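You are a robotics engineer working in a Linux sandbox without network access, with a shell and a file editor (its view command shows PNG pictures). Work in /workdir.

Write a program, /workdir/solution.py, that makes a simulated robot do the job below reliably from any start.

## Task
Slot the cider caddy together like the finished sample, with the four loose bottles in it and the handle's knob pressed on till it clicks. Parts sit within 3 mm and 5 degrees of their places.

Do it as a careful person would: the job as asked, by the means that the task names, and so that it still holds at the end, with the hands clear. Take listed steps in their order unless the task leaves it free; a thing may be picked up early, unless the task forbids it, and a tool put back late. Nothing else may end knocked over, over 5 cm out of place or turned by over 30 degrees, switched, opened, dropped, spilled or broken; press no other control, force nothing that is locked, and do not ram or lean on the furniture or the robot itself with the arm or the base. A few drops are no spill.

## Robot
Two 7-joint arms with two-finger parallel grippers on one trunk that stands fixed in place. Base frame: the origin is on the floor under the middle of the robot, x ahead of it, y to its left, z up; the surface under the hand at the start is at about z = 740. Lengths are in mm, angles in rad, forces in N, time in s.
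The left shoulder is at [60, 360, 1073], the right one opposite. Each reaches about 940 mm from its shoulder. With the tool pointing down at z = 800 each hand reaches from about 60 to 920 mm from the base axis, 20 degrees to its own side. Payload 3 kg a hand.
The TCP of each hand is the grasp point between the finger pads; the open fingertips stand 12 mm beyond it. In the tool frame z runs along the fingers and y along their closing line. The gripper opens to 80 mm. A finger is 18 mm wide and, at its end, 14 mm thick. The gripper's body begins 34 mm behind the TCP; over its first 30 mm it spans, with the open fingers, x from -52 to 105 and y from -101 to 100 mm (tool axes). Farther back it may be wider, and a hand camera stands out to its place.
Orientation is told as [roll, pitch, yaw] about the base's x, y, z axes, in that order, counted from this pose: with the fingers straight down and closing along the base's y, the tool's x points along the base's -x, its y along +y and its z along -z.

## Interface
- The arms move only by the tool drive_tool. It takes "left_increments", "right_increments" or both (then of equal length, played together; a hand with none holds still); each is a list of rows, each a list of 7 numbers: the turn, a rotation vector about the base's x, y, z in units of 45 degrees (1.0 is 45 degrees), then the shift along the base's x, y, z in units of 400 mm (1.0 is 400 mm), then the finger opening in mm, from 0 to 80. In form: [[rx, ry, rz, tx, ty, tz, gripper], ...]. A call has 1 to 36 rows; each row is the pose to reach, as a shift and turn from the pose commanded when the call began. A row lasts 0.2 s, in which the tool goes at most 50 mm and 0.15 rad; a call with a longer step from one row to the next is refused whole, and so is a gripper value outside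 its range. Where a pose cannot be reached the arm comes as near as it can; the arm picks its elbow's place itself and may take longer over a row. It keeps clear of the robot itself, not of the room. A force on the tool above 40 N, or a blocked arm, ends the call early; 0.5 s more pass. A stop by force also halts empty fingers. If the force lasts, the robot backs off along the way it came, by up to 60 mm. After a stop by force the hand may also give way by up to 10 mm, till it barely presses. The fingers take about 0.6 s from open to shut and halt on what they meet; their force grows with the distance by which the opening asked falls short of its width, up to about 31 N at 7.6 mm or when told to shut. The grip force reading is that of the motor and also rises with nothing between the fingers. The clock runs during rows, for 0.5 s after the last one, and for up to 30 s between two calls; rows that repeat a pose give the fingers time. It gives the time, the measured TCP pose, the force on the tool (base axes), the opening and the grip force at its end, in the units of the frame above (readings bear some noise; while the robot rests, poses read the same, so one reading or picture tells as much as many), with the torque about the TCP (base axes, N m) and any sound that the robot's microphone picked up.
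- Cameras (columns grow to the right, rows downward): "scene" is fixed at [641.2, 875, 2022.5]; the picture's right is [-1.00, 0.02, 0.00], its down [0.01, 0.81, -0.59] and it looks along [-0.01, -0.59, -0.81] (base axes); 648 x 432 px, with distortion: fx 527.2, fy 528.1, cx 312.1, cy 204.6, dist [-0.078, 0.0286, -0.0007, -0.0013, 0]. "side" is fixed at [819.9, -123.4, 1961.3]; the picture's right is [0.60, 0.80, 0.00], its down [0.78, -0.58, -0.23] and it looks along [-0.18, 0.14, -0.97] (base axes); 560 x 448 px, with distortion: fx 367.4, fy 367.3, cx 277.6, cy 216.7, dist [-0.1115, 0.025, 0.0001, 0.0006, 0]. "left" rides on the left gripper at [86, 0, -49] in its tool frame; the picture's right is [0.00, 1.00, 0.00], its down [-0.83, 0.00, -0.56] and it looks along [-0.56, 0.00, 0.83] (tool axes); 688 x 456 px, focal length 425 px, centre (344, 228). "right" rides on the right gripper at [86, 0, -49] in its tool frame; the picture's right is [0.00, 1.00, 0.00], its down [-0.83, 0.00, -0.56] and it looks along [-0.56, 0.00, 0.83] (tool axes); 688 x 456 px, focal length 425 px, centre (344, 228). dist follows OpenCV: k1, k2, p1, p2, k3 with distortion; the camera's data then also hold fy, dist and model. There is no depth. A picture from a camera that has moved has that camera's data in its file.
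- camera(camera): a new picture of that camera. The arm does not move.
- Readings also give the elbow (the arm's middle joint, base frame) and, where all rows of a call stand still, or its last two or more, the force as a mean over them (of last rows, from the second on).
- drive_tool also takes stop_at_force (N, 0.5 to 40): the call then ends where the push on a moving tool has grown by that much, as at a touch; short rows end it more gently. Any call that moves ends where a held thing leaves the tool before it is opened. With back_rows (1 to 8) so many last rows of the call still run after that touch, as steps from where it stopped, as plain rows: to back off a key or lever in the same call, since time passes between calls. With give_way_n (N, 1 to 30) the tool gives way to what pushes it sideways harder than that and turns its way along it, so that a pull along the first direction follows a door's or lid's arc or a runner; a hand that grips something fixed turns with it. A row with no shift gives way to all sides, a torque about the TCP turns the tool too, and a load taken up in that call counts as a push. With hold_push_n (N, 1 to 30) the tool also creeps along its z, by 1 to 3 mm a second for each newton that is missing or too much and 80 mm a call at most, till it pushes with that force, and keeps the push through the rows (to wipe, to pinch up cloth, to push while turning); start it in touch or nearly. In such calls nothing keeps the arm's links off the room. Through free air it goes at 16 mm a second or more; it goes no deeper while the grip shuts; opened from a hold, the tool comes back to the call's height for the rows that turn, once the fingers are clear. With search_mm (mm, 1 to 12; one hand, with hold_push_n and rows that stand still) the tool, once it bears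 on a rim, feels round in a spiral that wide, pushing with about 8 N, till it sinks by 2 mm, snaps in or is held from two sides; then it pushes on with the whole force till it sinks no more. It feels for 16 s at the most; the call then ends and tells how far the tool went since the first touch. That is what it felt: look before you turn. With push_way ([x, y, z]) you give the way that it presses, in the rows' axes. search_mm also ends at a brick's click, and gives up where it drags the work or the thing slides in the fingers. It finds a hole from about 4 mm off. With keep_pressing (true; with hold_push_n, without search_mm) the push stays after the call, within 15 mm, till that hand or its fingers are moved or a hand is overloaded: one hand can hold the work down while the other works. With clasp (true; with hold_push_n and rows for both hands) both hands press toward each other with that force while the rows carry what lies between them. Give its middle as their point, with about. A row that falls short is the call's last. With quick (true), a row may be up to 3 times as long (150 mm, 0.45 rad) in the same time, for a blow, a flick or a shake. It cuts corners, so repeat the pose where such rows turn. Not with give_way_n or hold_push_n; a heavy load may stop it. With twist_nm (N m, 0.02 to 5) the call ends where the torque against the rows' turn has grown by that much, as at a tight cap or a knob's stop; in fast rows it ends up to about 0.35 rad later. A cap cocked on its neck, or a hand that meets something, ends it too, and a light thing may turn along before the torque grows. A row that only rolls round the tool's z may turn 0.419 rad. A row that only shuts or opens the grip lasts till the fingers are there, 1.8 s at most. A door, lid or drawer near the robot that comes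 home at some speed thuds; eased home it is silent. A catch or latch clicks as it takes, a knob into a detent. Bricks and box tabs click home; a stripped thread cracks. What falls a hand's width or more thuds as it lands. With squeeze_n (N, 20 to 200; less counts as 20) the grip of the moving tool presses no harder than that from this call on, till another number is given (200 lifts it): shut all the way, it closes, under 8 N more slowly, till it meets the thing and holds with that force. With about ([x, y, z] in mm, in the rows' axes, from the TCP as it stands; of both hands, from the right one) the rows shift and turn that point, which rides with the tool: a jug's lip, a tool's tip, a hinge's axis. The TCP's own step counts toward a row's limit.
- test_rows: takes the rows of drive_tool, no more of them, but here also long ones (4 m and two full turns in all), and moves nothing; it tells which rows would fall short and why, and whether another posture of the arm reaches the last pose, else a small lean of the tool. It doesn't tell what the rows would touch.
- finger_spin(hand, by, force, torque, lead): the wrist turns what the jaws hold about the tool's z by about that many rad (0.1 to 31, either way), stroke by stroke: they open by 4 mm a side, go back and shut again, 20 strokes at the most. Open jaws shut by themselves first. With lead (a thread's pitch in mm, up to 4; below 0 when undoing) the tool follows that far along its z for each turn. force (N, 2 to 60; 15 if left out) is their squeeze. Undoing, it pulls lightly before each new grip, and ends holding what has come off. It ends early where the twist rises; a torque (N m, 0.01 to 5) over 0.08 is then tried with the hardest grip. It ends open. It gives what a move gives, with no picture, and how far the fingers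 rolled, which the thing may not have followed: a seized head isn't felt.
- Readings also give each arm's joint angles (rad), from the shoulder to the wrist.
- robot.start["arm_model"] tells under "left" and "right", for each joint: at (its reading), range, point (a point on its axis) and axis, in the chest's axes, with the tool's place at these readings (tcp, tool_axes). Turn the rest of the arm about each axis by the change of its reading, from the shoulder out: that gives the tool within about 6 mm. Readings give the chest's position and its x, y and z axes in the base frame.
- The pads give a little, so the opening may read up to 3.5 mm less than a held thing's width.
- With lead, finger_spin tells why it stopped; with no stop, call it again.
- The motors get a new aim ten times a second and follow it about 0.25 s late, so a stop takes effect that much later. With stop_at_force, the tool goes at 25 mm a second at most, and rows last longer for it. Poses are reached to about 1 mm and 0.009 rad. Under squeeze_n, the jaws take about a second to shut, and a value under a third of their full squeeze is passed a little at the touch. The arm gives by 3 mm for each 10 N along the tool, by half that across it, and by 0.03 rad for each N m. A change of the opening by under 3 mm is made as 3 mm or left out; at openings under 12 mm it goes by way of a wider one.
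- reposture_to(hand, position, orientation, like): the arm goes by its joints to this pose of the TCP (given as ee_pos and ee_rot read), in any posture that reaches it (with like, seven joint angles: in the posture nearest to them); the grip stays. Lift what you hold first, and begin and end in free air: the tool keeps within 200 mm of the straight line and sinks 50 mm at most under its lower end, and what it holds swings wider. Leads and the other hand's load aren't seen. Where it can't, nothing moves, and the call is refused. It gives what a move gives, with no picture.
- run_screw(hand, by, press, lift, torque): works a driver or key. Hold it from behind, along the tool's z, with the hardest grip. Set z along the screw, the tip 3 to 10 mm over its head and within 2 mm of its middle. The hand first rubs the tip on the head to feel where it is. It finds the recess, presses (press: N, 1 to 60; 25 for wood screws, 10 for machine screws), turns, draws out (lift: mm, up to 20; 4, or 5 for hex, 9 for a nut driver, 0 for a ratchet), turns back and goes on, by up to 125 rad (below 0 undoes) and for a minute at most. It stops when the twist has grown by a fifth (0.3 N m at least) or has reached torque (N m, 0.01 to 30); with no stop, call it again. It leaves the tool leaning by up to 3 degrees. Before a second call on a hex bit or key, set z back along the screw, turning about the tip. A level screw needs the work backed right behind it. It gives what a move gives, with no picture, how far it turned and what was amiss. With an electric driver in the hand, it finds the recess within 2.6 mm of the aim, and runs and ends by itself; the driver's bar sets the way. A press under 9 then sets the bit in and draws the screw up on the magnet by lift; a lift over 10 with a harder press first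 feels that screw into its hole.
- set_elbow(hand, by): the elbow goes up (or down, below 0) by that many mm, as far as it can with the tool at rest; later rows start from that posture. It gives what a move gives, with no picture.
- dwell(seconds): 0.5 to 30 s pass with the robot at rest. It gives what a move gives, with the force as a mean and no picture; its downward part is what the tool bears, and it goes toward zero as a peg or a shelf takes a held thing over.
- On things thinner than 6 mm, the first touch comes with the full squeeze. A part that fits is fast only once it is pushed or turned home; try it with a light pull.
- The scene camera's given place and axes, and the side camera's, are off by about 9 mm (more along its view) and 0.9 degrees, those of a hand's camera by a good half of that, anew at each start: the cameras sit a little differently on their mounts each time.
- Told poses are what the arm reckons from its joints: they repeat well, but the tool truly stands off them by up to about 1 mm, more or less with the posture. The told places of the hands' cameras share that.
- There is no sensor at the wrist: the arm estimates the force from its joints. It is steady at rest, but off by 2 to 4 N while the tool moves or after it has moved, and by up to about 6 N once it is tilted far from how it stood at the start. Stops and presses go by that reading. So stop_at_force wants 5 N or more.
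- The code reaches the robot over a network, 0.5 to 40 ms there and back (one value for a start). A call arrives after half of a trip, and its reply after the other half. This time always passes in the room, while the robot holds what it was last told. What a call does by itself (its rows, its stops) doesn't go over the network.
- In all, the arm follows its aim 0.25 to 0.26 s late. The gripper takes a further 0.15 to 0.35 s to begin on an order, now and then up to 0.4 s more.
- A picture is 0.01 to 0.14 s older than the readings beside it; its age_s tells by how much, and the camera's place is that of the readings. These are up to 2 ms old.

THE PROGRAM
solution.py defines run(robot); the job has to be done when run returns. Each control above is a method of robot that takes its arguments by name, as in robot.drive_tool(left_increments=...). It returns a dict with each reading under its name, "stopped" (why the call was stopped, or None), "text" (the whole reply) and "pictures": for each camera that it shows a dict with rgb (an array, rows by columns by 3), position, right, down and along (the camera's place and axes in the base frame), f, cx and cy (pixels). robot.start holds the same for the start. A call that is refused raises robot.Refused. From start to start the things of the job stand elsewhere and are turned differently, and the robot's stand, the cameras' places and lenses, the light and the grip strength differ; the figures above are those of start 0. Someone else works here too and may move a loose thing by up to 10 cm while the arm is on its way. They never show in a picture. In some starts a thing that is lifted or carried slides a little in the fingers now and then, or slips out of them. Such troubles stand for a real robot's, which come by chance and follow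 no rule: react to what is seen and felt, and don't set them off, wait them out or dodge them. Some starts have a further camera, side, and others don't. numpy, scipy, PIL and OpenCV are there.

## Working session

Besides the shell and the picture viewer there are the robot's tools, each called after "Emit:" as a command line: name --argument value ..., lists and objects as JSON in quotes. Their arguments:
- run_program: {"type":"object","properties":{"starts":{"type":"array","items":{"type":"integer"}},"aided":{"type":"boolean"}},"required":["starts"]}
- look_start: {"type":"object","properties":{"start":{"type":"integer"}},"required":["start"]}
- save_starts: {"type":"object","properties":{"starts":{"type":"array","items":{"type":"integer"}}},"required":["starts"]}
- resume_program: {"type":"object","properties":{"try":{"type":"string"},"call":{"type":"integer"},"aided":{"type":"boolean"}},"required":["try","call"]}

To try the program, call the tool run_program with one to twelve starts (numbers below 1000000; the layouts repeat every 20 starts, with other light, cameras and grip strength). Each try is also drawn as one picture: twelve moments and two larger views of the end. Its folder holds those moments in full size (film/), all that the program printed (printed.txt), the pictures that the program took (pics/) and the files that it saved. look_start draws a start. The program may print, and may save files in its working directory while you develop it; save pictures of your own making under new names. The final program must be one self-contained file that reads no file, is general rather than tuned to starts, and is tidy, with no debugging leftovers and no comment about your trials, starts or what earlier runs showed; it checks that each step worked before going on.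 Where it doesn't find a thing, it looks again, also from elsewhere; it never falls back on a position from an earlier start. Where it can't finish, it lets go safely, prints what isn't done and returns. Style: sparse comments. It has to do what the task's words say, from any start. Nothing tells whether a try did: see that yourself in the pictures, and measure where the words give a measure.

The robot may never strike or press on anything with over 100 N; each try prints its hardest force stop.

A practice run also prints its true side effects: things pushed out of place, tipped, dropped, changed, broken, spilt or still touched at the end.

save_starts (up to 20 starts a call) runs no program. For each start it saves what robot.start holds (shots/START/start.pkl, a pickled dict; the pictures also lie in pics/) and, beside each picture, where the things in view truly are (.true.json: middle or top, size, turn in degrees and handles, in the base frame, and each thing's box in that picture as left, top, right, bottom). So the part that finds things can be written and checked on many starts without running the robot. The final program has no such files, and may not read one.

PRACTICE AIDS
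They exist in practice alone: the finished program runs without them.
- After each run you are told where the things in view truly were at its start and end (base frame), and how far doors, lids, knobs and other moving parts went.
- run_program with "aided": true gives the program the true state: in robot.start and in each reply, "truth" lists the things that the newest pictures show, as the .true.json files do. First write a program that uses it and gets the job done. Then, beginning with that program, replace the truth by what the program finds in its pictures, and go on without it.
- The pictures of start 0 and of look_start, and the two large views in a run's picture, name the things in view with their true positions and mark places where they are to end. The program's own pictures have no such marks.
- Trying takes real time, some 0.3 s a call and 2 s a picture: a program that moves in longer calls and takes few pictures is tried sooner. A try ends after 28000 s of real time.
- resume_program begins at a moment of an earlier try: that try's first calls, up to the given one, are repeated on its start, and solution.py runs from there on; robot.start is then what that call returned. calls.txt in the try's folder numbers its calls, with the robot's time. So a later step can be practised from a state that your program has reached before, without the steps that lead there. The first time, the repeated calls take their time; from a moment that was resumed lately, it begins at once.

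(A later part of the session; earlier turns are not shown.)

```bash
cd /workdir && cat src/e_arm.py src/f_bench.py
```

```text
# ---------------------------------------------------------------- arms

class Trouble(Exception):
    """A step did not go as planned."""


class NoWay(Trouble):
    """An arm cannot get there; nothing has moved."""


class Lost(Trouble):
    """A thing is not where it was thought to be."""

    def __init__(self, thing, what="is not where it was"):
        super().__init__(f"the {thing.name} {what}")
        self.thing = thing


def hand_pose(p, yaw=0.0, pitch=0.0, pad=0.0):
    """Fingers down at p, turned by yaw and then tipped so that they point ahead by pitch."""
    return at(*p, yaw) @ spin(Y, -pitch) @ pose(R=DOWN) @ at(z=-pad)


def viewpoint(target, yaw, elevation, distance):
    T = hand_pose((0, 0, 0), yaw, 55.8 - elevation)
    return shifted(T, np.asarray(target) - apply(T @ LENS, Z * distance))


def yaw_of(T):
    """The turn about the vertical, apart from any lean."""
    R = T[:3, :3] @ DOWN
    return np.degrees(np.arctan2(R[1, 0] - R[0, 1], R[0, 0] + R[1, 1]))


def between(a, b, limit=40.0):
    """The gap between two things, looked at no farther than limit."""
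    if norm(a.middle - b.middle) - a.shape.radius - b.shape.radius > limit:
        return limit
    for one, other in ((a, b), (b, a)):
        points = apply(inv(other.T) @ one.T, one.shape.hull)
        points = points[np.all((points > other.shape.low - limit) & (points < other.shape.high + limit), 1)]
        if len(points):
            limit = min(limit, other.shape.distance(points).min())
        if limit <= 0:
            break
    return limit


class Chain:
    """An arm's kinematics; the robot leans toward the posture EASY, each joint by its WEIGHT."""
    EASY, WEIGHT = np.array([-0.6, 0, 0, 2.0, -0.4, 1.4, 0.15]), np.array([1.4, 0, 1.7, 0.3, 1.1, 0.3, 0.8])
    BALLS = np.array([90, 90, 80, 68, 62, 62, 62, 54, 56])

    def __init__(self, model, chest, sign):
        self.sign = sign
        self.zero, self.range = np.array(model["at"]), np.array(model["range"])
        self.points, self.axes = apply(chest, model["point"]), unit(np.array(model["axis"]) @ chest[:3, :3].T)
        self.tool = chest @ pose(model["tcp"], np.array(model["tool_axes"]).T)
        self.shoulder = self.points[0]
        self.K = np.array([np.cross(np.eye(3), axis) for axis in self.axes])

    def forward(self, q):
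        R, t = np.tile(np.eye(3), (len(q), 1, 1)), np.zeros((len(q), 3))
        points, axes = [], []
        for K, point, axis, angle in zip(self.K, self.points, self.axes, (q - self.zero).T):
            points.append(R @ point + t)
            axes.append(R @ axis)
            R = R @ (np.eye(3) + np.sin(angle)[:, None, None] * K + (1 - np.cos(angle))[:, None, None] * (K @ K))
            t = points[-1] - R @ point
        return R @ self.tool[:3, :3], R @ self.tool[:3, 3] + t, np.stack(points, 1), np.stack(axes, 1)

    def bearing(self, T):
        wrist = apply(T, -207 * Z) - self.shoulder
        return np.degrees(np.arctan2(wrist[1], wrist[0]))

    def twist(self, T):
        """The hand's yaw, counted so that it stays within the last joint's range."""
        middle = self.bearing(T) - 45 * self.sign
        return middle + wrap(yaw_of(T) - middle)

    def solve(self, poses):
        """Elbow-up joint angles for each pose, and how awkward they are (inf: out of reach)."""
        poses = np.array(poses)
        q = np.array([[-self.sign * rad(self.bearing(T)), 0.3, 0, 1.8, 0, 1.0, self.sign * rad(self.twist(T) - self.bearing(T))]
                      for T in poses])
        for pull in [1e-3] * 18 + [0] * 2:
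            R, p, points, axes = self.forward(q)
            error = np.c_[(poses[:, :3, 3] - p) / 300, Rotation.from_matrix(poses[:, :3, :3] @ R.transpose(0, 2, 1)).as_rotvec()]
            J = np.concatenate([np.cross(axes, p[:, None] - points) / 300, axes], 2)
            H = J @ J.transpose(0, 2, 1) + np.diag(self.WEIGHT + 0.7) * 1e-3
            b = J @ error[..., None] - (pull * self.WEIGHT * (q - self.EASY))[..., None]
            step = np.linalg.solve(H, b)[..., 0]
            q += step * np.minimum(1, 0.5 / np.maximum(np.abs(step).max(1, keepdims=True), 1e-9))
            q[:, 3] = np.maximum(q[:, 3], 0.6)
        spare = np.minimum(q - self.range[:, 0], self.range[:, 1] - q).min(1)
        awkward = 2 * ramp(spare, 0.7, 0.1) + 2 * ramp(q[:, 3], 1.3, 0.8) + 2 * ramp(q[:, 5], 0.45, 0) + ramp(np.abs(q[:, 4]), 1.2, 2.4)
        return q, np.where((norm(error, axis=1) < 0.01) & (spare > 0.1) & (q[:, 3] > 0.78), awkward, np.inf)

    def links(self, q):
        """Centres of the BALLS that cover the forearm, its side plate and the wrist."""
        R, p, points, axes = (part[0] for part in self.forward(q[None]))
        forearm = np.linspace(points[3], points[4], 6)
        return np.r_[forearm, [points[4] + 76 * axes[5], forearm[3:5].mean(0) + 72 * axes[5], p - 225 * R[:, 2]]]


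class Arm:
    def __init__(self, robot, side, things):
        self.robot, self.side, self.things = robot, side, things
        self.sign = 1 if side == "left" else -1
        start = robot.start
        self.chain = Chain(start["arm_model"][side], pose(start["chest position"], np.array(start["chest axes"]).T), self.sign)
        self.mount, self.other = Mount(), None
        self.held = self.hold = self.grasp = None
        self.opening = 80.0
        self.read(start)
        self.aim = self.T
        self.home = hand_pose((360, 530 * self.sign, 1130))

    def read(self, reply):
        if self.side + "_ee_pos" in reply:
            self.T = pose(reply[self.side + "_ee_pos"], Rotation.from_euler("xyz", reply[self.side + "_ee_rot"]).as_matrix() @ DOWN)
            self.force, self.width = np.array(reply[self.side + "_force"]), reply[self.side + "_width"]
            self.q = np.array(reply[self.side + "_joint angles"])
            if self.held:
                self.held.T = self.T @ self.hold

    def call(self, control, **arguments):
        try:
            reply = getattr(self.robot, control)(**arguments)
        except self.robot.Refused as refusal:
            raise Trouble(f"the robot refused a move: {refusal}")
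        for arm in (self, self.other):
            arm.read(reply)
        for arm in (self, self.other):
            if arm.held and (arm.width < arm.grasp.width - 6 or f"({arm.side} hand): the held thing left" in reply["text"]):
                thing, arm.held = arm.held, None
                self.aim, self.other.aim = self.T, self.other.T
                raise Lost(thing, "slipped out of the fingers")
        return reply

    def rows(self, poses):
        rows, last = [], np.zeros(3)
        for T in poses:
            v = turn_of(T[:3, :3] @ self.aim[:3, :3].T)
            last = min(v, v - 2 * np.pi * unit(v), key=lambda w: norm(w - last))
            rows.append([*(last / (np.pi / 4)).tolist(), *((T - self.aim)[:3, 3] / 400).tolist(), float(self.opening)])
        return rows

    def drive(self, poses, **options):
        """Plays poses as rows; returns the last reply."""
        while True:
            count = next((k for k, T in enumerate(poses[:36]) if gap(self.aim, T)[1] > 150), 36)
            reply = self.call("drive_tool", **{self.side + "_increments": self.rows(poses[:count])}, **options)
            self.aim, poses = trued(poses[:count][-1]), poses[count:]
            if reply["stopped"] or gap(self.aim, self.T)[0] > 12:
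                self.aim, poses = self.T, []
            if not poses:
                return reply

    def drive_both(self, mine, theirs):
        goals = {self: mine, self.other: theirs}
        reply = self.call("drive_tool", **{arm.side + "_increments": arm.rows([T] * 3) for arm, T in goals.items()})
        for arm, T in goals.items():
            arm.aim = arm.T if reply["stopped"] else T
        return reply

    def line(self, A, B, mm, degrees):
        """Poses from A to B; the hand turns the way that its last joint allows."""
        yaws = [self.chain.twist(T) for T in (A, B)]
        if abs(wrap(yaws[1] - yaws[0])) < 20:
            yaws[1] = yaws[0] + wrap(yaws[1] - yaws[0])
        a, b = (pose(T[:3, 3], turn(-Z * rad(yaw)) @ T[:3, :3]) for T, yaw in zip((A, B), yaws))
        count = int(max(gap(a, b)[0] / mm, (gap(a, b)[1] + abs(yaws[1] - yaws[0])) / degrees)) + 1
        shares = np.arange(1, count + 1) / count
        steps = [blend(a, b, s) for s in shares]
        return [pose(T[:3, 3], turn(Z * rad(np.interp(s, (0, 1), yaws))) @ T[:3, :3]) for T, s in zip(steps, shares)]

    def paced(self, waypoints, speed):
        """Rows through the waypoints at speed (mm a row), easing in and out of each."""
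        picks = []
        for A, B in zip((self.aim, *waypoints), waypoints):
            fine, k, stride = self.line(A, B, speed / 8, min(speed / 5, 8.0) / 8), -1, 0
            while k < len(fine) - 1:
                stride = max(1, min(8, stride + 2, (len(fine) - k) // 2))
                k += stride
                picks.append(fine[k])
        return picks

    def move(self, *waypoints, speed=36.0, opening=None):
        self.opening = self.opening if opening is None else opening
        reply = self.drive(self.paced(waypoints, speed))
        off = gap(self.T, waypoints[-1])
        if reply["stopped"] or off[0] > 4 or off[1] > 2:
            self.aim = self.T
            raise Trouble(f"the {self.side} arm was stopped: {reply['stopped'] or 'out of reach'}")
        self.aim = blend(self.aim, self.T, 0.25)

    def settle(self, T):
        self.move(T, speed=12)
        for _ in range(2):
            shift, degrees = gap(self.T, T)
            if shift < 0.5 and degrees < 0.3:
                break
            self.drive([pose(self.aim[:3, 3] + (T - self.T)[:3, 3], T[:3, :3] @ self.T[:3, :3].T @ self.aim[:3, :3])])

    def feel(self, by, force=6.0, speed=4.0):
        """Goes straight on till something pushes back; returns whether it did."""
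        count = int(norm(by) / speed) + 1
        return bool(self.drive([shifted(self.aim, by * k / count) for k in range(1, count + 1)], stop_at_force=force)["stopped"])

    def grip(self, opening):
        self.opening = opening
        self.drive([self.aim] * 2)

    def take(self, thing, hold, grasp):
        self.held, self.hold, self.grasp = thing, trued(hold), grasp
        thing.T = self.T @ hold

    def release(self):
        self.held = None
        self.grip(self.grasp.release)

    def snap(self):
        picture = self.robot.camera(camera=self.side)["pictures"][self.side]
        return View(picture, self.T, self.mount, fingers(BLIND, self.T, self.width) + self.other.body()[:3])

    def body(self, T=None, width=None, load=None):
        """The hand, and what it holds (load: shape and its pose in the tool frame), as things."""
        T, width = self.T if T is None else T, self.width if width is None else width
        if load is None and self.held:
            load = self.held.shape, self.hold
        return [Thing(PALM, T)] + fingers(FINGER, T, width) + ([Thing(load[0], T @ load[1])] if load else [])

    def room(self, T, things, width=None, load=None, q=None, limit=30.0):
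        """The least gap between the arm at T and the things or the table."""
        for part in self.body(T, width, load):
            if part.shape in (PALM, FINGER):
                limit = min(limit, apply(part.T, part.shape.hull)[:, 2].min() - TABLE)
            for thing in things:
                limit = between(part, thing, limit)
                if limit <= 0:
                    return limit
        if q is not None:
            balls = self.chain.links(q)
            near = [t for t in things if (norm(balls - t.middle, axis=1) - Chain.BALLS).min() < t.shape.radius + limit]
            limit = min(limit, *((gaps - Chain.BALLS).min() for gaps in [balls[:, 2] - TABLE] + [t.distance(balls) for t in near]))
        return limit

    def apart(self, T, q, width=None, load=None, their=None):
        """The least gap between the arm at T and the other arm, as it stands or at their (pose, joint angles)."""
        their_T, their_q = their or (self.other.T, self.other.q)
        mine, theirs = self.body(T, width, load), self.other.body(their_T)
        my_balls, their_balls = self.chain.links(q), self.other.chain.links(their_q)
        gaps = [(norm(my_balls[:, None] - their_balls, axis=2) - Chain.BALLS[:, None] - Chain.BALLS).min()]
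        gaps += [(part.distance(balls) - Chain.BALLS).min() for parts, balls in ((mine, their_balls), (theirs, my_balls)) for part in parts]
        return min(gaps + [between(a, b, 60) for a in mine for b in theirs])

    def obstacles(self, but=()):
        return [t for t in self.things if t not in (self.held, self.other.held, *but)]

    def reaches(self, poses):
        """Asks the robot whether the arm can follow these poses from where it stands."""
        picks = np.unique(np.linspace(0, len(poses) - 1, 30).round().astype(int))
        try:
            reply = self.robot.test_rows(**{self.side + "_increments": self.rows([poses[k] for k in picks])})
        except self.robot.Refused:
            return True
        return "fall short" not in reply["text"]

    def stepping_stones(self, goal):
        """Poses by way of which the hand may get from where it is to the goal."""
        stones, heights = [], (900, 950, 1000, 1060, 1120, 1190)
        for end in (self.T, goal):
            inward = unit((self.chain.shoulder - end[:3, 3]) * [1, 1, 0])
            for T in (end, end @ at(z=-70)):
                stones += [T] + [shifted(T, Z * (z - T[2, 3])) for z in heights if z > T[2, 3] + 20]
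            stones += [hand_pose(end[:3, 3] * [1, 1, 0] + inward * by + Z * z, self.chain.twist(end)) for by in (0, 120) for z in heights[2::2]]
        for share, x, z in itertools.product((0.25, 0.75), (420, 600), heights[3::2]):
            y, yaw = (1 - share) * np.array([self.T[1, 3], self.chain.twist(self.T)]) + share * np.array([goal[1, 3], self.chain.twist(goal)])
            stones.append(hand_pose((x, y, z), yaw))
        return [T for T in stones if T is not self.T and T is not goal]

    def route(self, goal, width, narrow):
        """Waypoints to the goal; narrow (mm) is how far from its ends the way may stay as tight as they are."""
        things = self.obstacles()
        nodes = [self.T, goal] + self.stepping_stones(goal)
        q, awkward = self.chain.solve(nodes)
        ends = [(T, self.room(T, things, width, q=joints), self.apart(T, joints, width)) for T, joints in zip(nodes[:2], q)]

        def clear(T, joints):
            extra = [0.11 * max(0, np.dot(gap(T, end), (1, 2.5)) - narrow) - 2 for end, _, _ in ends]
            room, apart = (min(wish, *(end[k] + e for end, e in zip(ends, extra))) for k, wish in ((1, 22), (2, 45)))
            return self.room(T, things, width, q=joints, limit=room + 1) >= room and self.apart(T, joints, width) >= apart

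        def passable(A, B):
            path = self.line(A, B, 18, 7)
            q, awkward = self.chain.solve(path)
            return np.isfinite(awkward[2 * (A is self.T):]).all() and all(clear(path[k], q[k]) for k in np.argsort([T[2, 3] for T in path]))

        if not np.isfinite(awkward[1]):
            return None
        nodes = nodes[:2] + [T for T, joints, a in zip(nodes[2:], q[2:], awkward[2:]) if np.isfinite(a) and clear(T, joints)]
        points, yaws = np.array([T[:3, 3] for T in nodes]), np.array([self.chain.twist(T) for T in nodes])
        leans = np.array([turn(-Z * rad(yaw)) @ T[:3, 2] for T, yaw in zip(nodes, yaws)])
        lowest = np.array([min(apply(part.T, part.shape.hull)[:, 2].min() for part in self.body(T, width)) for T in nodes])
        ways = points[:, None] - points
        cost = (60 + norm(ways, axis=2) + np.abs(yaws[:, None] - yaws) + 250 * norm(leans[:, None] - leans, axis=2)
                + 4 * norm(ways[..., :2], axis=2) * (np.minimum(lowest[:, None], lowest) < TABLE + 145))
        checked, refusals = set(), 0
        for _ in range(120):
            previous, chain = dijkstra(cost, indices=0, return_predecessors=True)[1], [1]
            while chain[0] > 0:
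                chain.insert(0, previous[chain[0]])
            if chain[0] < 0:
                break
            legs = list(zip(chain, chain[1:]))
            for leg in legs:
                if leg not in checked and not passable(nodes[leg[0]], nodes[leg[1]]):
                    cost[leg] = np.inf
                    break
                checked.add(leg)
            else:
                if self.reaches([T for i, j in legs for T in self.line(nodes[i], nodes[j], 18, 7)]):
                    return [nodes[k] for k in chain[1:]]
                cost[max(legs, key=lambda leg: cost[leg])] = np.inf
                refusals += 1
                if refusals > 5:
                    break

    def travel(self, goal, opening=None):
        """Goes to a pose in free air by a clear way."""
        width = self.width if self.held or opening is None else max(self.width, opening)
        for narrow in (0, 110):
            route = self.route(goal, width, narrow)
            if route:
                return self.move(*route, speed=30 if self.held else 44, opening=opening)
            self.call("set_elbow", hand=self.side, by=150)
            self.aim = self.T
        raise NoWay(f"no clear way for the {self.side} arm")

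    def park(self):
        if gap(self.T, self.home)[0] > 10:
            self.travel(self.home)
        easy = self.chain.solve([self.home])[0][0]
        if np.abs(self.q - easy).max() > 0.9:
            self.call("reposture_to", hand=self.side, position=self.home[:3, 3].tolist(), orientation=[0.0, 0.0, 0.0], like=easy.tolist())
            self.aim = self.T


# ---------------------------------------------------------------- the table and what stands on it

ASSEMBLED = (
    [(FLOOR, at())] + [(END, at(s * END_X, 0, 0, 90)) for s in (1, -1)] + [(RAIL, at(0, s * RAIL_Y, RAIL_Z)) for s in (1, -1)]
    + [(LOWER, at(z=BOARD_TOP)), (UPPER, at(z=BOARD_TOP, yaw=90))] + [(PEG, at(s * PEG_X, 0, 3, 90)) for s in (1, -1)]
    + [(BOTTLE, at(s * CELL, t * CELL, BOARD_TOP)) for s in (1, -1) for t in (1, -1)]
    + [(HANDLE, at(END_X + 22, 0, HOLE_Z) @ spin(Y, -90)), (KNOB, at(-END_X - 6.1, 0, HOLE_Z) @ spin(Y, -90))])
STOPS = [((560, 450), 0, 75, 480), ((660, 430), 60, 58, 500), ((820, 470), 0, 55, 520), ((760, 430), -70, 62, 500),
         ((900, 220), -25, 62, 470), ((820, 60), -15, 55, 520), ((560, 60), 0, 75, 480), ((620, 0), -90, 55, 500),
         ((500, 250), -165, 66, 480)]
MORE_STOPS = [((520, 480), 110, 65, 470), ((640, 560), 30, 70, 470), ((880, 420), 15, 70, 430), ((760, 250), 0, 80, 450),
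              ((540, 250), -60, 70, 460)]
FIXED = spread(0.01, 0.01)
SLACK = spread(0.5, 0.05)


def racked(divider):
    return [(RACK, at()), (divider, at(0, -55, 8)), (RAIL, at(z=8)), (END, at(0, 55, 8))]


def merit(quality, things):
    """The share of these things' outlines that was found; thin evidence counts for less."""
    return sum(quality[t][0] * quality[t][1] for t in things) / (sum(quality[t][1] for t in things) + 12)


class Bench:
    def __init__(self, robot):
        self.things = []
        self.arms = self.left, self.right = Arm(robot, "left", self.things), Arm(robot, "right", self.things)
        self.left.other, self.right.other = self.right, self.left
        self.sample, self.outline = [], None

    def loose(self, shape):
        return [t for t in self.things if t.shape is shape and t not in self.sample]

    def tour(self, stops):
        views = []
        for arm in self.arms:
            arm.other.park()
            for (x, y), yaw, elevation, distance in stops:
                try:
                    arm.travel(viewpoint((x, y * arm.sign, TABLE), yaw * arm.sign, elevation, distance), 80)
                except NoWay:
                    continue
                views.append(arm.snap())
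            arm.park()
        return views

    def best_match(self, templates, views, area=ROOM, count=3, but=()):
        """Searches for the templates; returns (merit, things) of the likeliest place."""
        known = [t for t in self.things if t not in but]
        places = [(score, template, T) for template in templates for score, T in search(template, views, known, area, count)]
        places.sort(key=lambda place: -place[0])
        best = 0.0, 0.0, []
        for score, template, T in places[:count]:
            if score < places[0][0] - 0.2:
                break
            for yaw in (0, 90) if template.parts[0][0] is PEG else (0,):
                things = [Thing(shape, T @ at(yaw=yaw) @ local) for shape, local in template.parts]
                seen = [t for t in things if len(things) < 5 or t.shape in (END, RAIL)]
                quality = fit({t: template.play for t in seen}, views, known + things, (12, 7, 4, 2), [(things, T, RESTING)])
                if not any(a.shape is b.shape and norm(a.middle - b.middle) < 20 for a in things for b in known):
                    best = max(best, (merit(quality, seen) + score, merit(quality, seen), things), key=lambda b: b[0])
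        return best[1:]

    def calibrate(self, views, reaches):
        things = [t for shape in (FLOOR, END, RAIL, HOLDER) for t in self.loose(shape)]
        free = {t: RESTING if t.shape in (FLOOR, HOLDER) else spread(3, 2, 0.5) for t in things}
        return fit(free, views, self.things, reaches, mounts=[arm.mount for arm in self.arms], slack={v: SLACK for v in views})

    def survey(self):
        """Finds every part, and learns from them how the two cameras sit."""
        for arm in self.arms:
            arm.move(shifted(arm.T, Z * max(0, 1100 - arm.T[2, 3])))
        views = self.tour(STOPS)
        spare = [MORE_STOPS]
        places = search(Template([(FLOOR, at())], lowest=20), views, [])
        self.things += [Thing(FLOOR, T) for _, T in places[:1]]
        if not self.things or merit(self.calibrate(views, (18, 12, 8, 5, 3, 2)), self.things) < 0.5:
            raise Trouble("the caddy's floor was not found")
        self.sample = self.best_match([Template(ASSEMBLED, lowest=40)], views)[1]
        self.things += self.sample
        wanted = [("rack", [Template(racked(divider), 360, 16, spread(1, 1.5, 0.3))]) for divider in (LOWER, UPPER)]
        wanted += [("peg holder", [Template([(HOLDER, at())], lowest=12)]),
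                   ("handle", [Template([(REST, at()), (HANDLE, at(93.5, 0, 24) @ spin(Y, -90))], 360, 18, spread(2, 1, 2))])]
        wanted += [(shape.name, [standing(shape)]) for shape in (BOTTLE,) * 4 + (PEG, PEG, KNOB)]
        for name, templates in wanted:
            share, things = self.best_match(templates, views)
            if share < 0.4 and spare:
                views += self.tour(spare.pop())
                share, things = self.best_match(templates, views)
            if share < 0.3:
                raise Trouble(f"a {name} was not found")
            self.things += things
        self.sort_dividers(views)
        self.outline = table_outline(views, self.things)
        for arm in self.arms:
            close = []
            for _ in range(3):
                close.append(self.glance(arm, self.loose(FLOOR), 230, unlike=close))
            views += close
            arm.park()
        self.calibrate(views, (4, 2, 2))

    def sort_dividers(self, views):
        """Tells the two dividers apart by where their slots open."""
        pair = self.loose(LOWER) + self.loose(UPPER)
        shares = []
        for divider in pair:
            trials = [Thing(shape, divider.T) for shape in (LOWER, UPPER)]
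            others = [t for t in self.things if t is not divider]
            lower, upper = (fit({t: spread(1, 1)}, views, others, (2,))[t][0] for t in trials)
            shares.append(lower - upper)
        for divider, shape in zip(pair if shares[0] > shares[1] else pair[::-1], (LOWER, UPPER)):
            divider.shape = shape

    def outlooks(self, arm, focus, distance, facing=None, unlike=(), keep_off=()):
        """Tool poses from which this arm's camera shows the things in focus well, the best first."""
        points = np.concatenate([apply(t.T, t.shape.hull[::max(1, len(t.shape.hull) // 24)]) for t in focus])
        target = (points.min(0) + points.max(0)) / 2
        poses = [viewpoint(target, yaw, elevation, distance * farther)
                 for yaw in range(-180, 180, 20) for elevation in (32, 46, 60, 76) for farther in (1, 1.3, 1.7)]
        q, cost = arm.chain.solve(poses)
        for k, T in enumerate(poses):
            eye = T @ LENS
            cost[k] += 1.5 * (norm(eye[:3, 3] - target) / distance - 1) + gap(arm.T, T)[0] / 1000 + abs(arm.chain.twist(T) - arm.chain.twist(arm.T)) / 300
            cost[k] += sum(4 * ramp(eye[:3, 2] @ view.T[:3, 2], 0.4, 1) for view in unlike)
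            cost[k] += 0 if facing is None else 2.5 * (1 - abs(eye[:3, 2] @ facing))
        things = [t for t in self.things if t is not arm.held]
        others = [t for t in things if t not in focus] + arm.other.body()[:3]
        good = []
        for k in np.argsort(cost)[:np.isfinite(cost).sum()]:
            if len(good) > 2 and cost[k] > sorted(good)[2][0]:
                break
            eye = Eye(poses[k], arm.mount, fingers(BLIND, poses[k], 80))
            seen = np.mean(eye.inside(eye.project(points), 10) & (eye.first(points, others + eye.hands, 3) < 0))
            if len(good) > 2 and cost[k] + 6 * (1 - seen) > sorted(good)[2][0]:
                continue
            if (seen > 0.3 and arm.room(poses[k], things, 80, q=q[k], limit=36) > 35 and arm.apart(poses[k], q[k], 80) > 50
                    and all(arm.apart(poses[k], q[k], 80, their=state) > 50 for state in keep_off)):
                good.append((cost[k] + 6 * (1 - seen), k))
        return [poses[k] for _, k in sorted(good)]

    def approach(self, arm, focus, distance, **wishes):
        for T in self.outlooks(arm, focus, distance, **wishes):
            try:
                return arm.travel(T, 80)
            except NoWay:
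                continue
        raise NoWay(f"the {arm.side} camera cannot get a view of the {focus[0].name}")

    def glance(self, arm, focus, distance, **wishes):
        self.approach(arm, focus, distance, **wishes)
        return arm.snap()
```

```bash
cd /workdir && cat src/g_plan.py
```

```text
# ---------------------------------------------------------------- planning

class Grasp:
    """A pose of the tool in a part's frame, with the part's width between the pads."""

    def __init__(self, point, yaw, pitch, width, cost, shy=0.0):
        self.T, self.width, self.cost = hand_pose(point, yaw, pitch, PAD + shy), width, cost
        self.opening, self.release = min(width + 22, 80), min(width + 12, 80)


def fan(points, pitches, width, yaw=0, easy=0, cost=0.0, shy=0.0):
    return [Grasp(point, yaw, sign * pitch, width, cost + abs(pitch - easy) / 50, shy)
            for point in points for pitch in pitches for sign in ((1, -1) if pitch else (1,))]


DIVIDER_GRASPS = (fan([(21, 0, 49), (-21, 0, 49)], (0, 15, 30), 8) + fan([(42, 0, 49), (-42, 0, 49)], (0, 15, 30, 42), 8, cost=0.3)
                  + fan([(52, 0, 50), (-52, 0, 50)], (0, 20, 40, 55), 8, cost=1.2))
GRASPS = {
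    FLOOR: fan([(81, 0, 21), (-81, 0, 21)], (0, 15), 44),
    END: fan([(0, 0, 194)], (0, 15, 30), 12),
    RAIL: fan([(19, 0, 44), (-19, 0, 44)], (0, 8, 20), 8) + fan([(38, 0, 42), (-38, 0, 42)], (0, 15, 30), 8, cost=1.0),
    LOWER: DIVIDER_GRASPS,
    UPPER: DIVIDER_GRASPS,
    PEG: (fan([(0, 0, 42)], (0, 20, 40), 26, 90) + fan([(0, 6, 45), (0, -6, 45)], (38, 41, 44, 59, 63), 26, 90)
          + fan([(0, 0, 42)], (0, 20, 40), 20, cost=0.3)),
    BOTTLE: fan([(0, 0, 122)], (0, 15, 25, 35), 28),
    KNOB: fan([(0, 0, 13)], (0,), 28) + fan([(0, 0, 15)], (20, 35), 28),
    HANDLE: fan([(0, 0, 3.2)], (90,), 28, easy=90),
    HOLDER: fan([(0, 0, 22), (48, 0, 22)], (0, 20, 35), 50),
    REST: fan([(55, 0, 18)], (0, 15), 44),
}
SMALL = PEG, KNOB, BOTTLE
NOTHING = ()
SLIDE = 36.0
UP = np.array([[0, 0, 25.0]])


class Seat:
    """A place in the caddy, in the floor's frame; a part comes in by the offsets in way."""

    def __init__(self, shape, T, way, stage):
        self.shape, self.T, self.way, self.stage = shape, T, np.array(way, float), stage
        self.thing, self.anchors, self.corrections = None, [], 0


def make_seats():
    seats = []
    for shape, T in ASSEMBLED[1:]:
        x, y = np.sign(T[:2, 3])
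        stage, way = {LOWER: (0, [(0, 0, 22), (0, 0, 8)]), UPPER: (1, [(0, 0, 80), (0, 0, 66)]),
                      END: (2, [(58 * x, 0, 42), (55 * x, 0, 6)]), PEG: (3, [(14 * x, 0, 42), (0, 0, 31)]),
                      RAIL: (3, [(0, 14 * y, 74), (0, 0, 56)]), BOTTLE: (4, [(0, 0, 96), (0, 0, 80)]),
                      HANDLE: (5, [(195, 0, 0), (180, 0, 0)]), KNOB: (6, [(-40, 0, 0), (-24, 0, 0)])}[shape]
        seats.append(Seat(shape, T, way, stage))
    for seat in seats:
        seat.anchors = [s for s in seats if s.shape is {UPPER: LOWER, RAIL: END, HANDLE: END, KNOB: HANDLE}.get(seat.shape)]
    return sorted(seats, key=lambda seat: (seat.stage, seat.shape is RAIL))


def twins(shape):
    """The turns that leave a part looking the same."""
    return [at(yaw=yaw) for yaw in range(0, 360, 15 if shape.round else 180)]


def nearest_twin(shape, T, like):
    """The same pose of a part, labelled so that it is turned as little as possible from like."""
    D = inv(T) @ like
    yaw = np.degrees(np.arctan2(D[1, 0] - D[0, 1], D[0, 0] + D[1, 1]))
    return T @ at(yaw=yaw if shape.round else 180 * round(yaw / 180))


def swing(a, b):
    """The least turn that takes the direction a to b."""
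    axis = np.cross(unit(a), unit(b))
    return turn(unit(axis) * np.arctan2(norm(axis), unit(a) @ unit(b)))


def backed(T, by):
    return T @ at(z=-by)


class Plan:
    """One arm takes thing @ taken with a grasp and leaves it at goal @ put."""

    def __init__(self, cost=np.inf, thing=None, arm=None, grasp=None, taken=None, put=None):
        self.cost, self.thing, self.arm, self.grasp, self.taken, self.put = cost, thing, arm, grasp, taken, put


class Ground:
    """Distances to the things, each taken as solid down to the table."""
    CELL, LOW, SIZE = 4.0, np.array([100, -760, TABLE]), np.array([250, 380, 56])

    def __init__(self, things):
        patches = [patch for t in things for patch in np.split(apply(t.T, t.shape.corners), t.shape.cuts)]
        height = np.full(self.SIZE[1::-1], -99, np.float32)
        for patch in sorted(patches, key=lambda patch: patch[:, 2].max()):
            cv2.fillPoly(height, [np.round((patch[:, :2] - self.LOW[:2]) / self.CELL).astype(np.int32)], patch[:, 2].max() - TABLE)
        level = np.array([cv2.distanceTransform((height < k * self.CELL).astype(np.uint8), cv2.DIST_L2, 5)
                          for k in range(self.SIZE[2])]).clip(0, 99) ** 2
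        self.field = level.copy()
        for k in (1, 2, 3, 5, 7, 10):
            np.minimum(self.field[k:], level[:-k] + k * k, out=self.field[k:])

    def clearance(self, points):
        i, j, k = np.moveaxis(np.clip((points - self.LOW) / self.CELL + 0.5, 0, self.SIZE - 1).astype(int), -1, 0)
        return np.sqrt(self.field[k, j, i]) * self.CELL


def sheet(x, y, z, step=12):
    return np.stack(np.meshgrid(np.linspace(-x, x, int(2 * x / step) + 1), np.linspace(-y, y, int(2 * y / step) + 1), [z]), -1).reshape(-1, 3)


def lane(side, pitch):
    """Points of the hand as it puts a peg in."""
    hand = apply(at(yaw=90 - 90 * side) @ hand_pose((PEG_X + 6, 0, 48), 180 * (pitch > 0), pitch, PAD), PALM.hull)
    hand = hand[hand[:, 2] < 120]
    return hand[np.unique(np.round(hand / [24, 24, 10]), axis=0, return_index=True)[1]]


# The room that the work needs about the floor: for the ends, for the hand with a peg (either way up), for the hands above.
END_ROOM = sheet(135, 88, 0, 22)
LANES = [[lane(side, pitch) for pitch in (41, -59)] for side in (1, -1)]
HEAD_ROOM = np.r_[sheet(112, 112, 115, 40), sheet(100, 172, 125, 40), sheet(330, 100, 160, 40)]
WORK = Shape("work", [block(GREY, (-150, 150), (-120, 120), (0, 200)), block(GREY, (-270, 270), (-100, 100), (0, 200))], 20)


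class Planner(Bench):
    def __init__(self, robot):
        super().__init__(robot)
        self.seats, self.floor, self.site = make_seats(), None, None

    def caddy(self):
        return [self.floor] + [seat.thing for seat in self.seats if seat.thing]

    def loose(self, shape):
        return [t for t in super().loose(shape) if all(t is not seat.thing for seat in self.seats)]

    def small(self):
        return [t for shape in SMALL for t in self.loose(shape)]

    def open_seats(self):
        stage = min((seat.stage for seat in self.seats if not seat.thing), default=None)
        return [seat for seat in self.seats if seat.stage == stage and not seat.thing]

    def goal(self, seat):
        """Where a part has to go, given how the parts that take it stand; along the handle these sway, so there the floor counts."""
        nominal = T = self.floor.T @ seat.T
        anchors = [a for a in seat.anchors if a.thing]
        if len(anchors) == 1:
            T = anchors[0].thing.T @ inv(anchors[0].T) @ seat.T
        if len(anchors) == 2:
            joints = [np.r_[a.T[0, 3], seat.T[1, 3], seat.T[2, 3] + 40 * (seat.shape is RAIL)] for a in anchors]
            planned = apply(self.floor.T, joints)
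            found = np.array([apply(a.thing.T @ inv(a.T), joint) for a, joint in zip(anchors, joints)])
            R = swing(planned[0] - planned[1], found[0] - found[1])
            T = pose(found.mean(0) + R @ (T[:3, 3] - planned.mean(0)), R @ T[:3, :3])
        return T @ at(z=apply(inv(T), nominal[:3, 3])[2]) if seat.shape in (HANDLE, KNOB) else T

    def way(self, seat):
        return seat.way @ (self.goal(seat) @ inv(seat.T))[:3, :3].T

    def stance(self, arm, poses, things, width):
        """What it costs to have the hand at these poses, for nearness to the things and for awkward joints."""
        q, awkward = arm.chain.solve(poses)
        if not np.isfinite(awkward).all():
            return np.inf
        room = 14.0
        for T, joints in zip(poses, q):
            room = arm.room(T, things, width, NOTHING, joints, room)
            if room < 2:
                return np.inf
        return awkward.max() + 3.5 * ramp(room, 14, 2) ** 2

    def cheapest(self, arm, grasp, T, shape, judge, limit):
        """The twin of a part at T that suits a grasp best, and its cost."""
        options = [twin for twin in twins(shape) if (T @ twin @ grasp.T)[2, 2] < 0.17]
        best = limit, None
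        if options:
            tools = [T @ twin @ grasp.T for twin in options]
            bias = np.array([abs(tool[2, 1]) * 6 + abs(arm.chain.twist(tool) - arm.chain.bearing(tool)) / 300 for tool in tools])
            bounds = arm.chain.solve(tools)[1] + bias
            for k in np.argsort(bounds):
                if bounds[k] < best[0]:
                    cost = judge(tools[k]) + bias[k]
                    if cost < best[0]:
                        best = cost, options[k]
        return best

    @staticmethod
    def coming(tool):
        return [tool, backed(tool, 35), backed(tool, 75), shifted(tool, 40 * Z)]

    @staticmethod
    def going(tool, way):
        return [tool, shifted(tool, 40 * Z)] + [shifted(tool, step * share) for step in way for share in (0.5, 1)]

    def taking(self, arm, grasp, thing, things, limit=np.inf):
        def judge(tool):
            if arm.room(tool, [thing], grasp.opening, NOTHING, limit=3) < 2:
                return np.inf
            return self.stance(arm, self.coming(tool), things, grasp.opening)
        return self.cheapest(arm, grasp, thing.T, thing.shape, judge, limit)

    def putting(self, arm, grasp, shape, goal, way, things, limit=np.inf):
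        return self.cheapest(arm, grasp, goal, shape, lambda tool: self.stance(arm, self.going(tool, way), things, grasp.release), limit)

    def plan(self, thing, goal, way, ignored=(), in_hand=False, limit=9.0, arms=None):
        """The best way for one arm to take a thing and put it at the goal, coming in by the offsets in way."""
        things = [t for t in self.things if t is not thing and t not in ignored]
        best = Plan(limit)
        path = [Thing(thing.shape, shifted(goal, step * share)) for step in way for share in (0, 0.5, 1)]
        if any(between(part, t, 3) < 3 for t in things if t not in self.caddy() for part in path):
            return best
        for grasp, arm in itertools.product(sorted(GRASPS[thing.shape], key=lambda grasp: grasp.cost), arms or self.arms):
            cost = grasp.cost + (abs(thing.p[1] - 150 * arm.sign) + abs(goal[1, 3] - 150 * arm.sign)) / 600
            if cost < best.cost:
                put_cost, put = self.putting(arm, grasp, thing.shape, goal, way, things, best.cost - cost)
                if put is not None:
                    take_cost, taken = (0, at()) if in_hand else self.taking(arm, grasp, thing, things, best.cost - cost - put_cost)
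                    if taken is not None:
                        best = Plan(cost + put_cost + take_cost, thing, arm, grasp, taken, put)
        return best

    def arms_for(self, seat):
        """The handle and the knob each go in by the arm on their side, so that the other arm can back them up."""
        return {HANDLE: [self.left], KNOB: [self.right]}.get(seat.shape, self.arms)

    def plan_seat(self, seat, ignored=(), in_hand=False):
        """The best plan to fill a seat with one of the loose parts."""
        best, goal = Plan(9.0 + 3 * (seat.shape not in SMALL)), self.goal(seat)
        for thing in sorted(self.loose(seat.shape), key=lambda t: norm(t.p - goal[:3, 3]))[:1 if in_hand else None]:
            plan = self.plan(thing, goal, self.way(seat), ignored, in_hand, best.cost, self.arms_for(seat))
            best = plan if plan.arm else best
        return best

    def sweep(self, plan, goal, way, in_hand):
        """The hand and its load at the stations of a plan."""
        grasp = plan.grasp
        poses = self.going(goal @ plan.put @ grasp.T, way) + ([] if in_hand else self.coming(plan.thing.T @ plan.taken @ grasp.T))
        return [part for T in poses for part in plan.arm.body(T, grasp.opening, (plan.thing.shape, inv(grasp.T)))]

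    def inset(self, points):
        """How far points lie inside the table's edge."""
        sides = unit(np.roll(self.outline, -1, 0) - self.outline)
        inward = sides[:, ::-1] * [-1, 1]
        inward *= np.sign(np.sum((self.outline.mean(0) - self.outline) * inward, 1))[:, None]
        return (points[..., :2] @ inward.T - np.sum(self.outline * inward, 1)).min(-1)

    def crowd(self, site):
        """The small things that would be in the way of work at a site, or hard to get at beside it."""
        room = apply(site, np.concatenate([sheet(160, 135, 10), HEAD_ROOM] + [options[0] for options in LANES]))
        return [t for t in self.small() if t.distance(room).min() < 14]

    def sites(self):
        """Poses of the floor that leave room for the work, with their costs, the best first; its x points to the left."""
        fixed = [t for t in self.things if t not in self.caddy() + self.small()]
        early, late = (Ground([t for t in fixed if t in self.sample or t.shape not in gone])
                       for gone in ((LOWER, UPPER), (LOWER, UPPER, END, RAIL)))
        present = at(*self.floor.p[:2], TABLE, 90 + wrap(heading(self.floor.T) - 90, 180))
        sites = np.array([present] + [at(x, y, TABLE, yaw) for x in range(470, 721, 8) for y in range(-160, 161, 8) for yaw in range(42, 139, 8)])
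        costs = []
        for part in np.array_split(sites, 40):
            def placed(points):
                return points @ part[:, :3, :3].transpose(0, 2, 1) + part[:, None, :3, 3]

            room = np.minimum(early.clearance(placed(END_ROOM)).min(1), late.clearance(placed(HEAD_ROOM)).min(1))
            edge = self.inset(placed(sheet(135, 78, 0, 150))).min(1)
            lanes = np.array([[late.clearance(placed(points)).min(1) for points in options] for options in LANES])
            costs += list(6 * ramp(room, 36, 0) ** 2 + 5 * ramp(edge, 45, 0) ** 2 + 50 * (np.minimum(room, edge) < 4)
                          + (4 * ramp(lanes, 20, 0) ** 2 + 20 * (lanes < 2) + [[0], [1]]).min(1).sum(0))
        yaws = np.array([heading(T) for T in sites])
        costs += ((yaws - 90) / 30) ** 2 + ((sites[:, 0, 3] - 570) / 110) ** 2 + (sites[:, 1, 3] / 130) ** 2
        costs[0] -= 0.8
        for k in np.argsort(costs)[:100]:
            costs[k] += 0.4 * (len(self.crowd(sites[k])) - 7)
        found = []
        for _ in range(5):
            k = np.argmin(costs)
            found.append((costs[k], sites[k]))
            costs += 30 * ramp(norm(sites[:, :2, 3] - sites[k, :2, 3], axis=1) + 2 * np.abs(yaws - yaws[k]), 50, 0)
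        return found

    def riders(self, stand):
        return [t for t in self.loose(HANDLE) if stand.shape is REST and norm(t.middle - stand.middle) < 50]

    def slide_by(self, stand, by):
        for thing in [stand] + self.riders(stand):
            thing.T = shifted(thing.T, by)

    def slides(self):
        """Ways to widen the middle of the table by sliding the holder and the rest a little outward: {stand: shift}."""
        choices = []
        for stand in self.loose(HOLDER) + self.loose(REST):
            load = [stand] + self.riders(stand)
            others = [t for t in self.things if t not in load + self.small()]
            ways = [turn(Z * rad(yaw)) @ Y * np.sign(stand.p[1]) * SLIDE for yaw in (0, 30, -30, 60, -60)]
            free = [by for by in ways if self.inset(apply(stand.T, stand.shape.hull) + by).min() > 8
                    and all(between(Thing(t.shape, shifted(t.T, by)), other, 10) > 8 for t in load for other in others)]
            choices.append([None] + [(stand, by) for by in free[:1]])
        return [dict(filter(None, choice)) for choice in itertools.product(*choices)]

    def rehearse(self, site):
        """Plans the whole build at a site; returns the cost of its hardest step."""
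        before, costs = {t: t.T for t in self.things}, [0.0]
        if not self.stands_at(site):
            costs.append(self.plan(self.floor, site, UP, self.small(), limit=20).cost)
        self.floor.T = site
        while self.open_seats() and max(costs) < 20:
            for seat in self.open_seats():
                plan = self.plan_seat(seat, self.small(), seat.shape in SMALL)
                if plan.arm:
                    plan.thing.T, seat.thing = self.goal(seat), plan.thing
                    costs.append(plan.cost)
                    break
            else:
                costs.append(30 - len(costs) / 2)
                note("stuck at", seat.shape.name)
        for seat in self.seats:
            seat.thing = None
        for thing, T in before.items():
            thing.T = T
        note("rehearsal", site[:3, 3], heading(site), np.array(costs))
        return max(costs)

    def stands_at(self, site):
        return np.all(np.array(gap(nearest_twin(FLOOR, self.floor.T, site), site)) < (5, 2.5))

    def choose_site(self):
        """Where to build, and what to slide aside for it."""
        def supposing(slides, task, *arguments):
            for stand, by in slides.items():
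                self.slide_by(stand, by)
            result = task(*arguments)
            for stand, by in slides.items():
                self.slide_by(stand, -by)
            return result

        options = [(cost + 2.5 * len(slides), site, slides) for slides in self.slides() for cost, site in supposing(slides, self.sites)]
        tried = []
        for cost, site, slides in sorted(options, key=lambda option: option[0])[:8]:
            note("site cost", cost, [t.name for t in slides])
            tried.append((supposing(slides, self.rehearse, site) + 0.6 * len(tried), site, slides))
            if min(entry[0] for entry in tried) < 6.5 + 0.6 * len(tried):
                break
        _, site, slides = min(tried, key=lambda entry: entry[0])
        return site, {stand: shifted(stand.T, by) for stand, by in slides.items()}

    def spots(self, thing, keep_clear, onward=None):
        """Free poses on the table, the best first; with onward (a plan), ones from which its hand can take the thing."""
        ground = Ground([t for t in self.things if t is not thing] + keep_clear)
        grid = np.stack(np.meshgrid(np.arange(420, 860, 12), np.arange(-560, 561, 12), [TABLE]), -1).reshape(-1, 3)
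        room = np.minimum(ground.clearance(grid), self.inset(grid) + 10) - norm(thing.shape.hull[:, :2], axis=1).max()
        grid, room = grid[room > 22], room[room > 22]
        cost = 3 * ramp(room, 100, 22) ** 2 + norm(grid - thing.p, axis=1) / 300
        cost += 2 * ramp(np.minimum(*(norm(grid - arm.chain.shoulder, axis=1) for arm in self.arms)), 700, 900)
        options = [(cost, heading(thing.T))]
        if onward:
            options = []
            for yaw in range(0, 360, 20):
                tool = at(yaw=yaw) @ onward.grasp.T
                hand = np.concatenate([apply(backed(tool, by), PALM.hull[::8]) for by in (0, 50)])
                wrists = grid + apply(tool, -207 * Z) - onward.arm.chain.shoulder
                twist = wrap(yaw_of(tool) - np.degrees(np.arctan2(wrists[:, 1], wrists[:, 0])) + 45 * onward.arm.sign)
                clear = ground.clearance(grid[:, None] + hand[hand[:, 2] < 215]).min(1)
                options.append((cost + 6 * ramp(clear, 30, 0) ** 2 + 4 * ramp(np.abs(twist), 90, 160)
                                + 4 * ramp(norm(wrists, axis=1), 620, 780) + 4 * ramp(norm(wrists, axis=1), 400, 280), yaw))
        costs = np.array([cost for cost, _ in options])
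        for _ in range(24):
            k, j = np.unravel_index(np.argmin(costs), costs.shape)
            yield at(*grid[j], options[k][1])
            costs += 3 * ramp(norm(grid - grid[j], axis=1), 70, 20)
```

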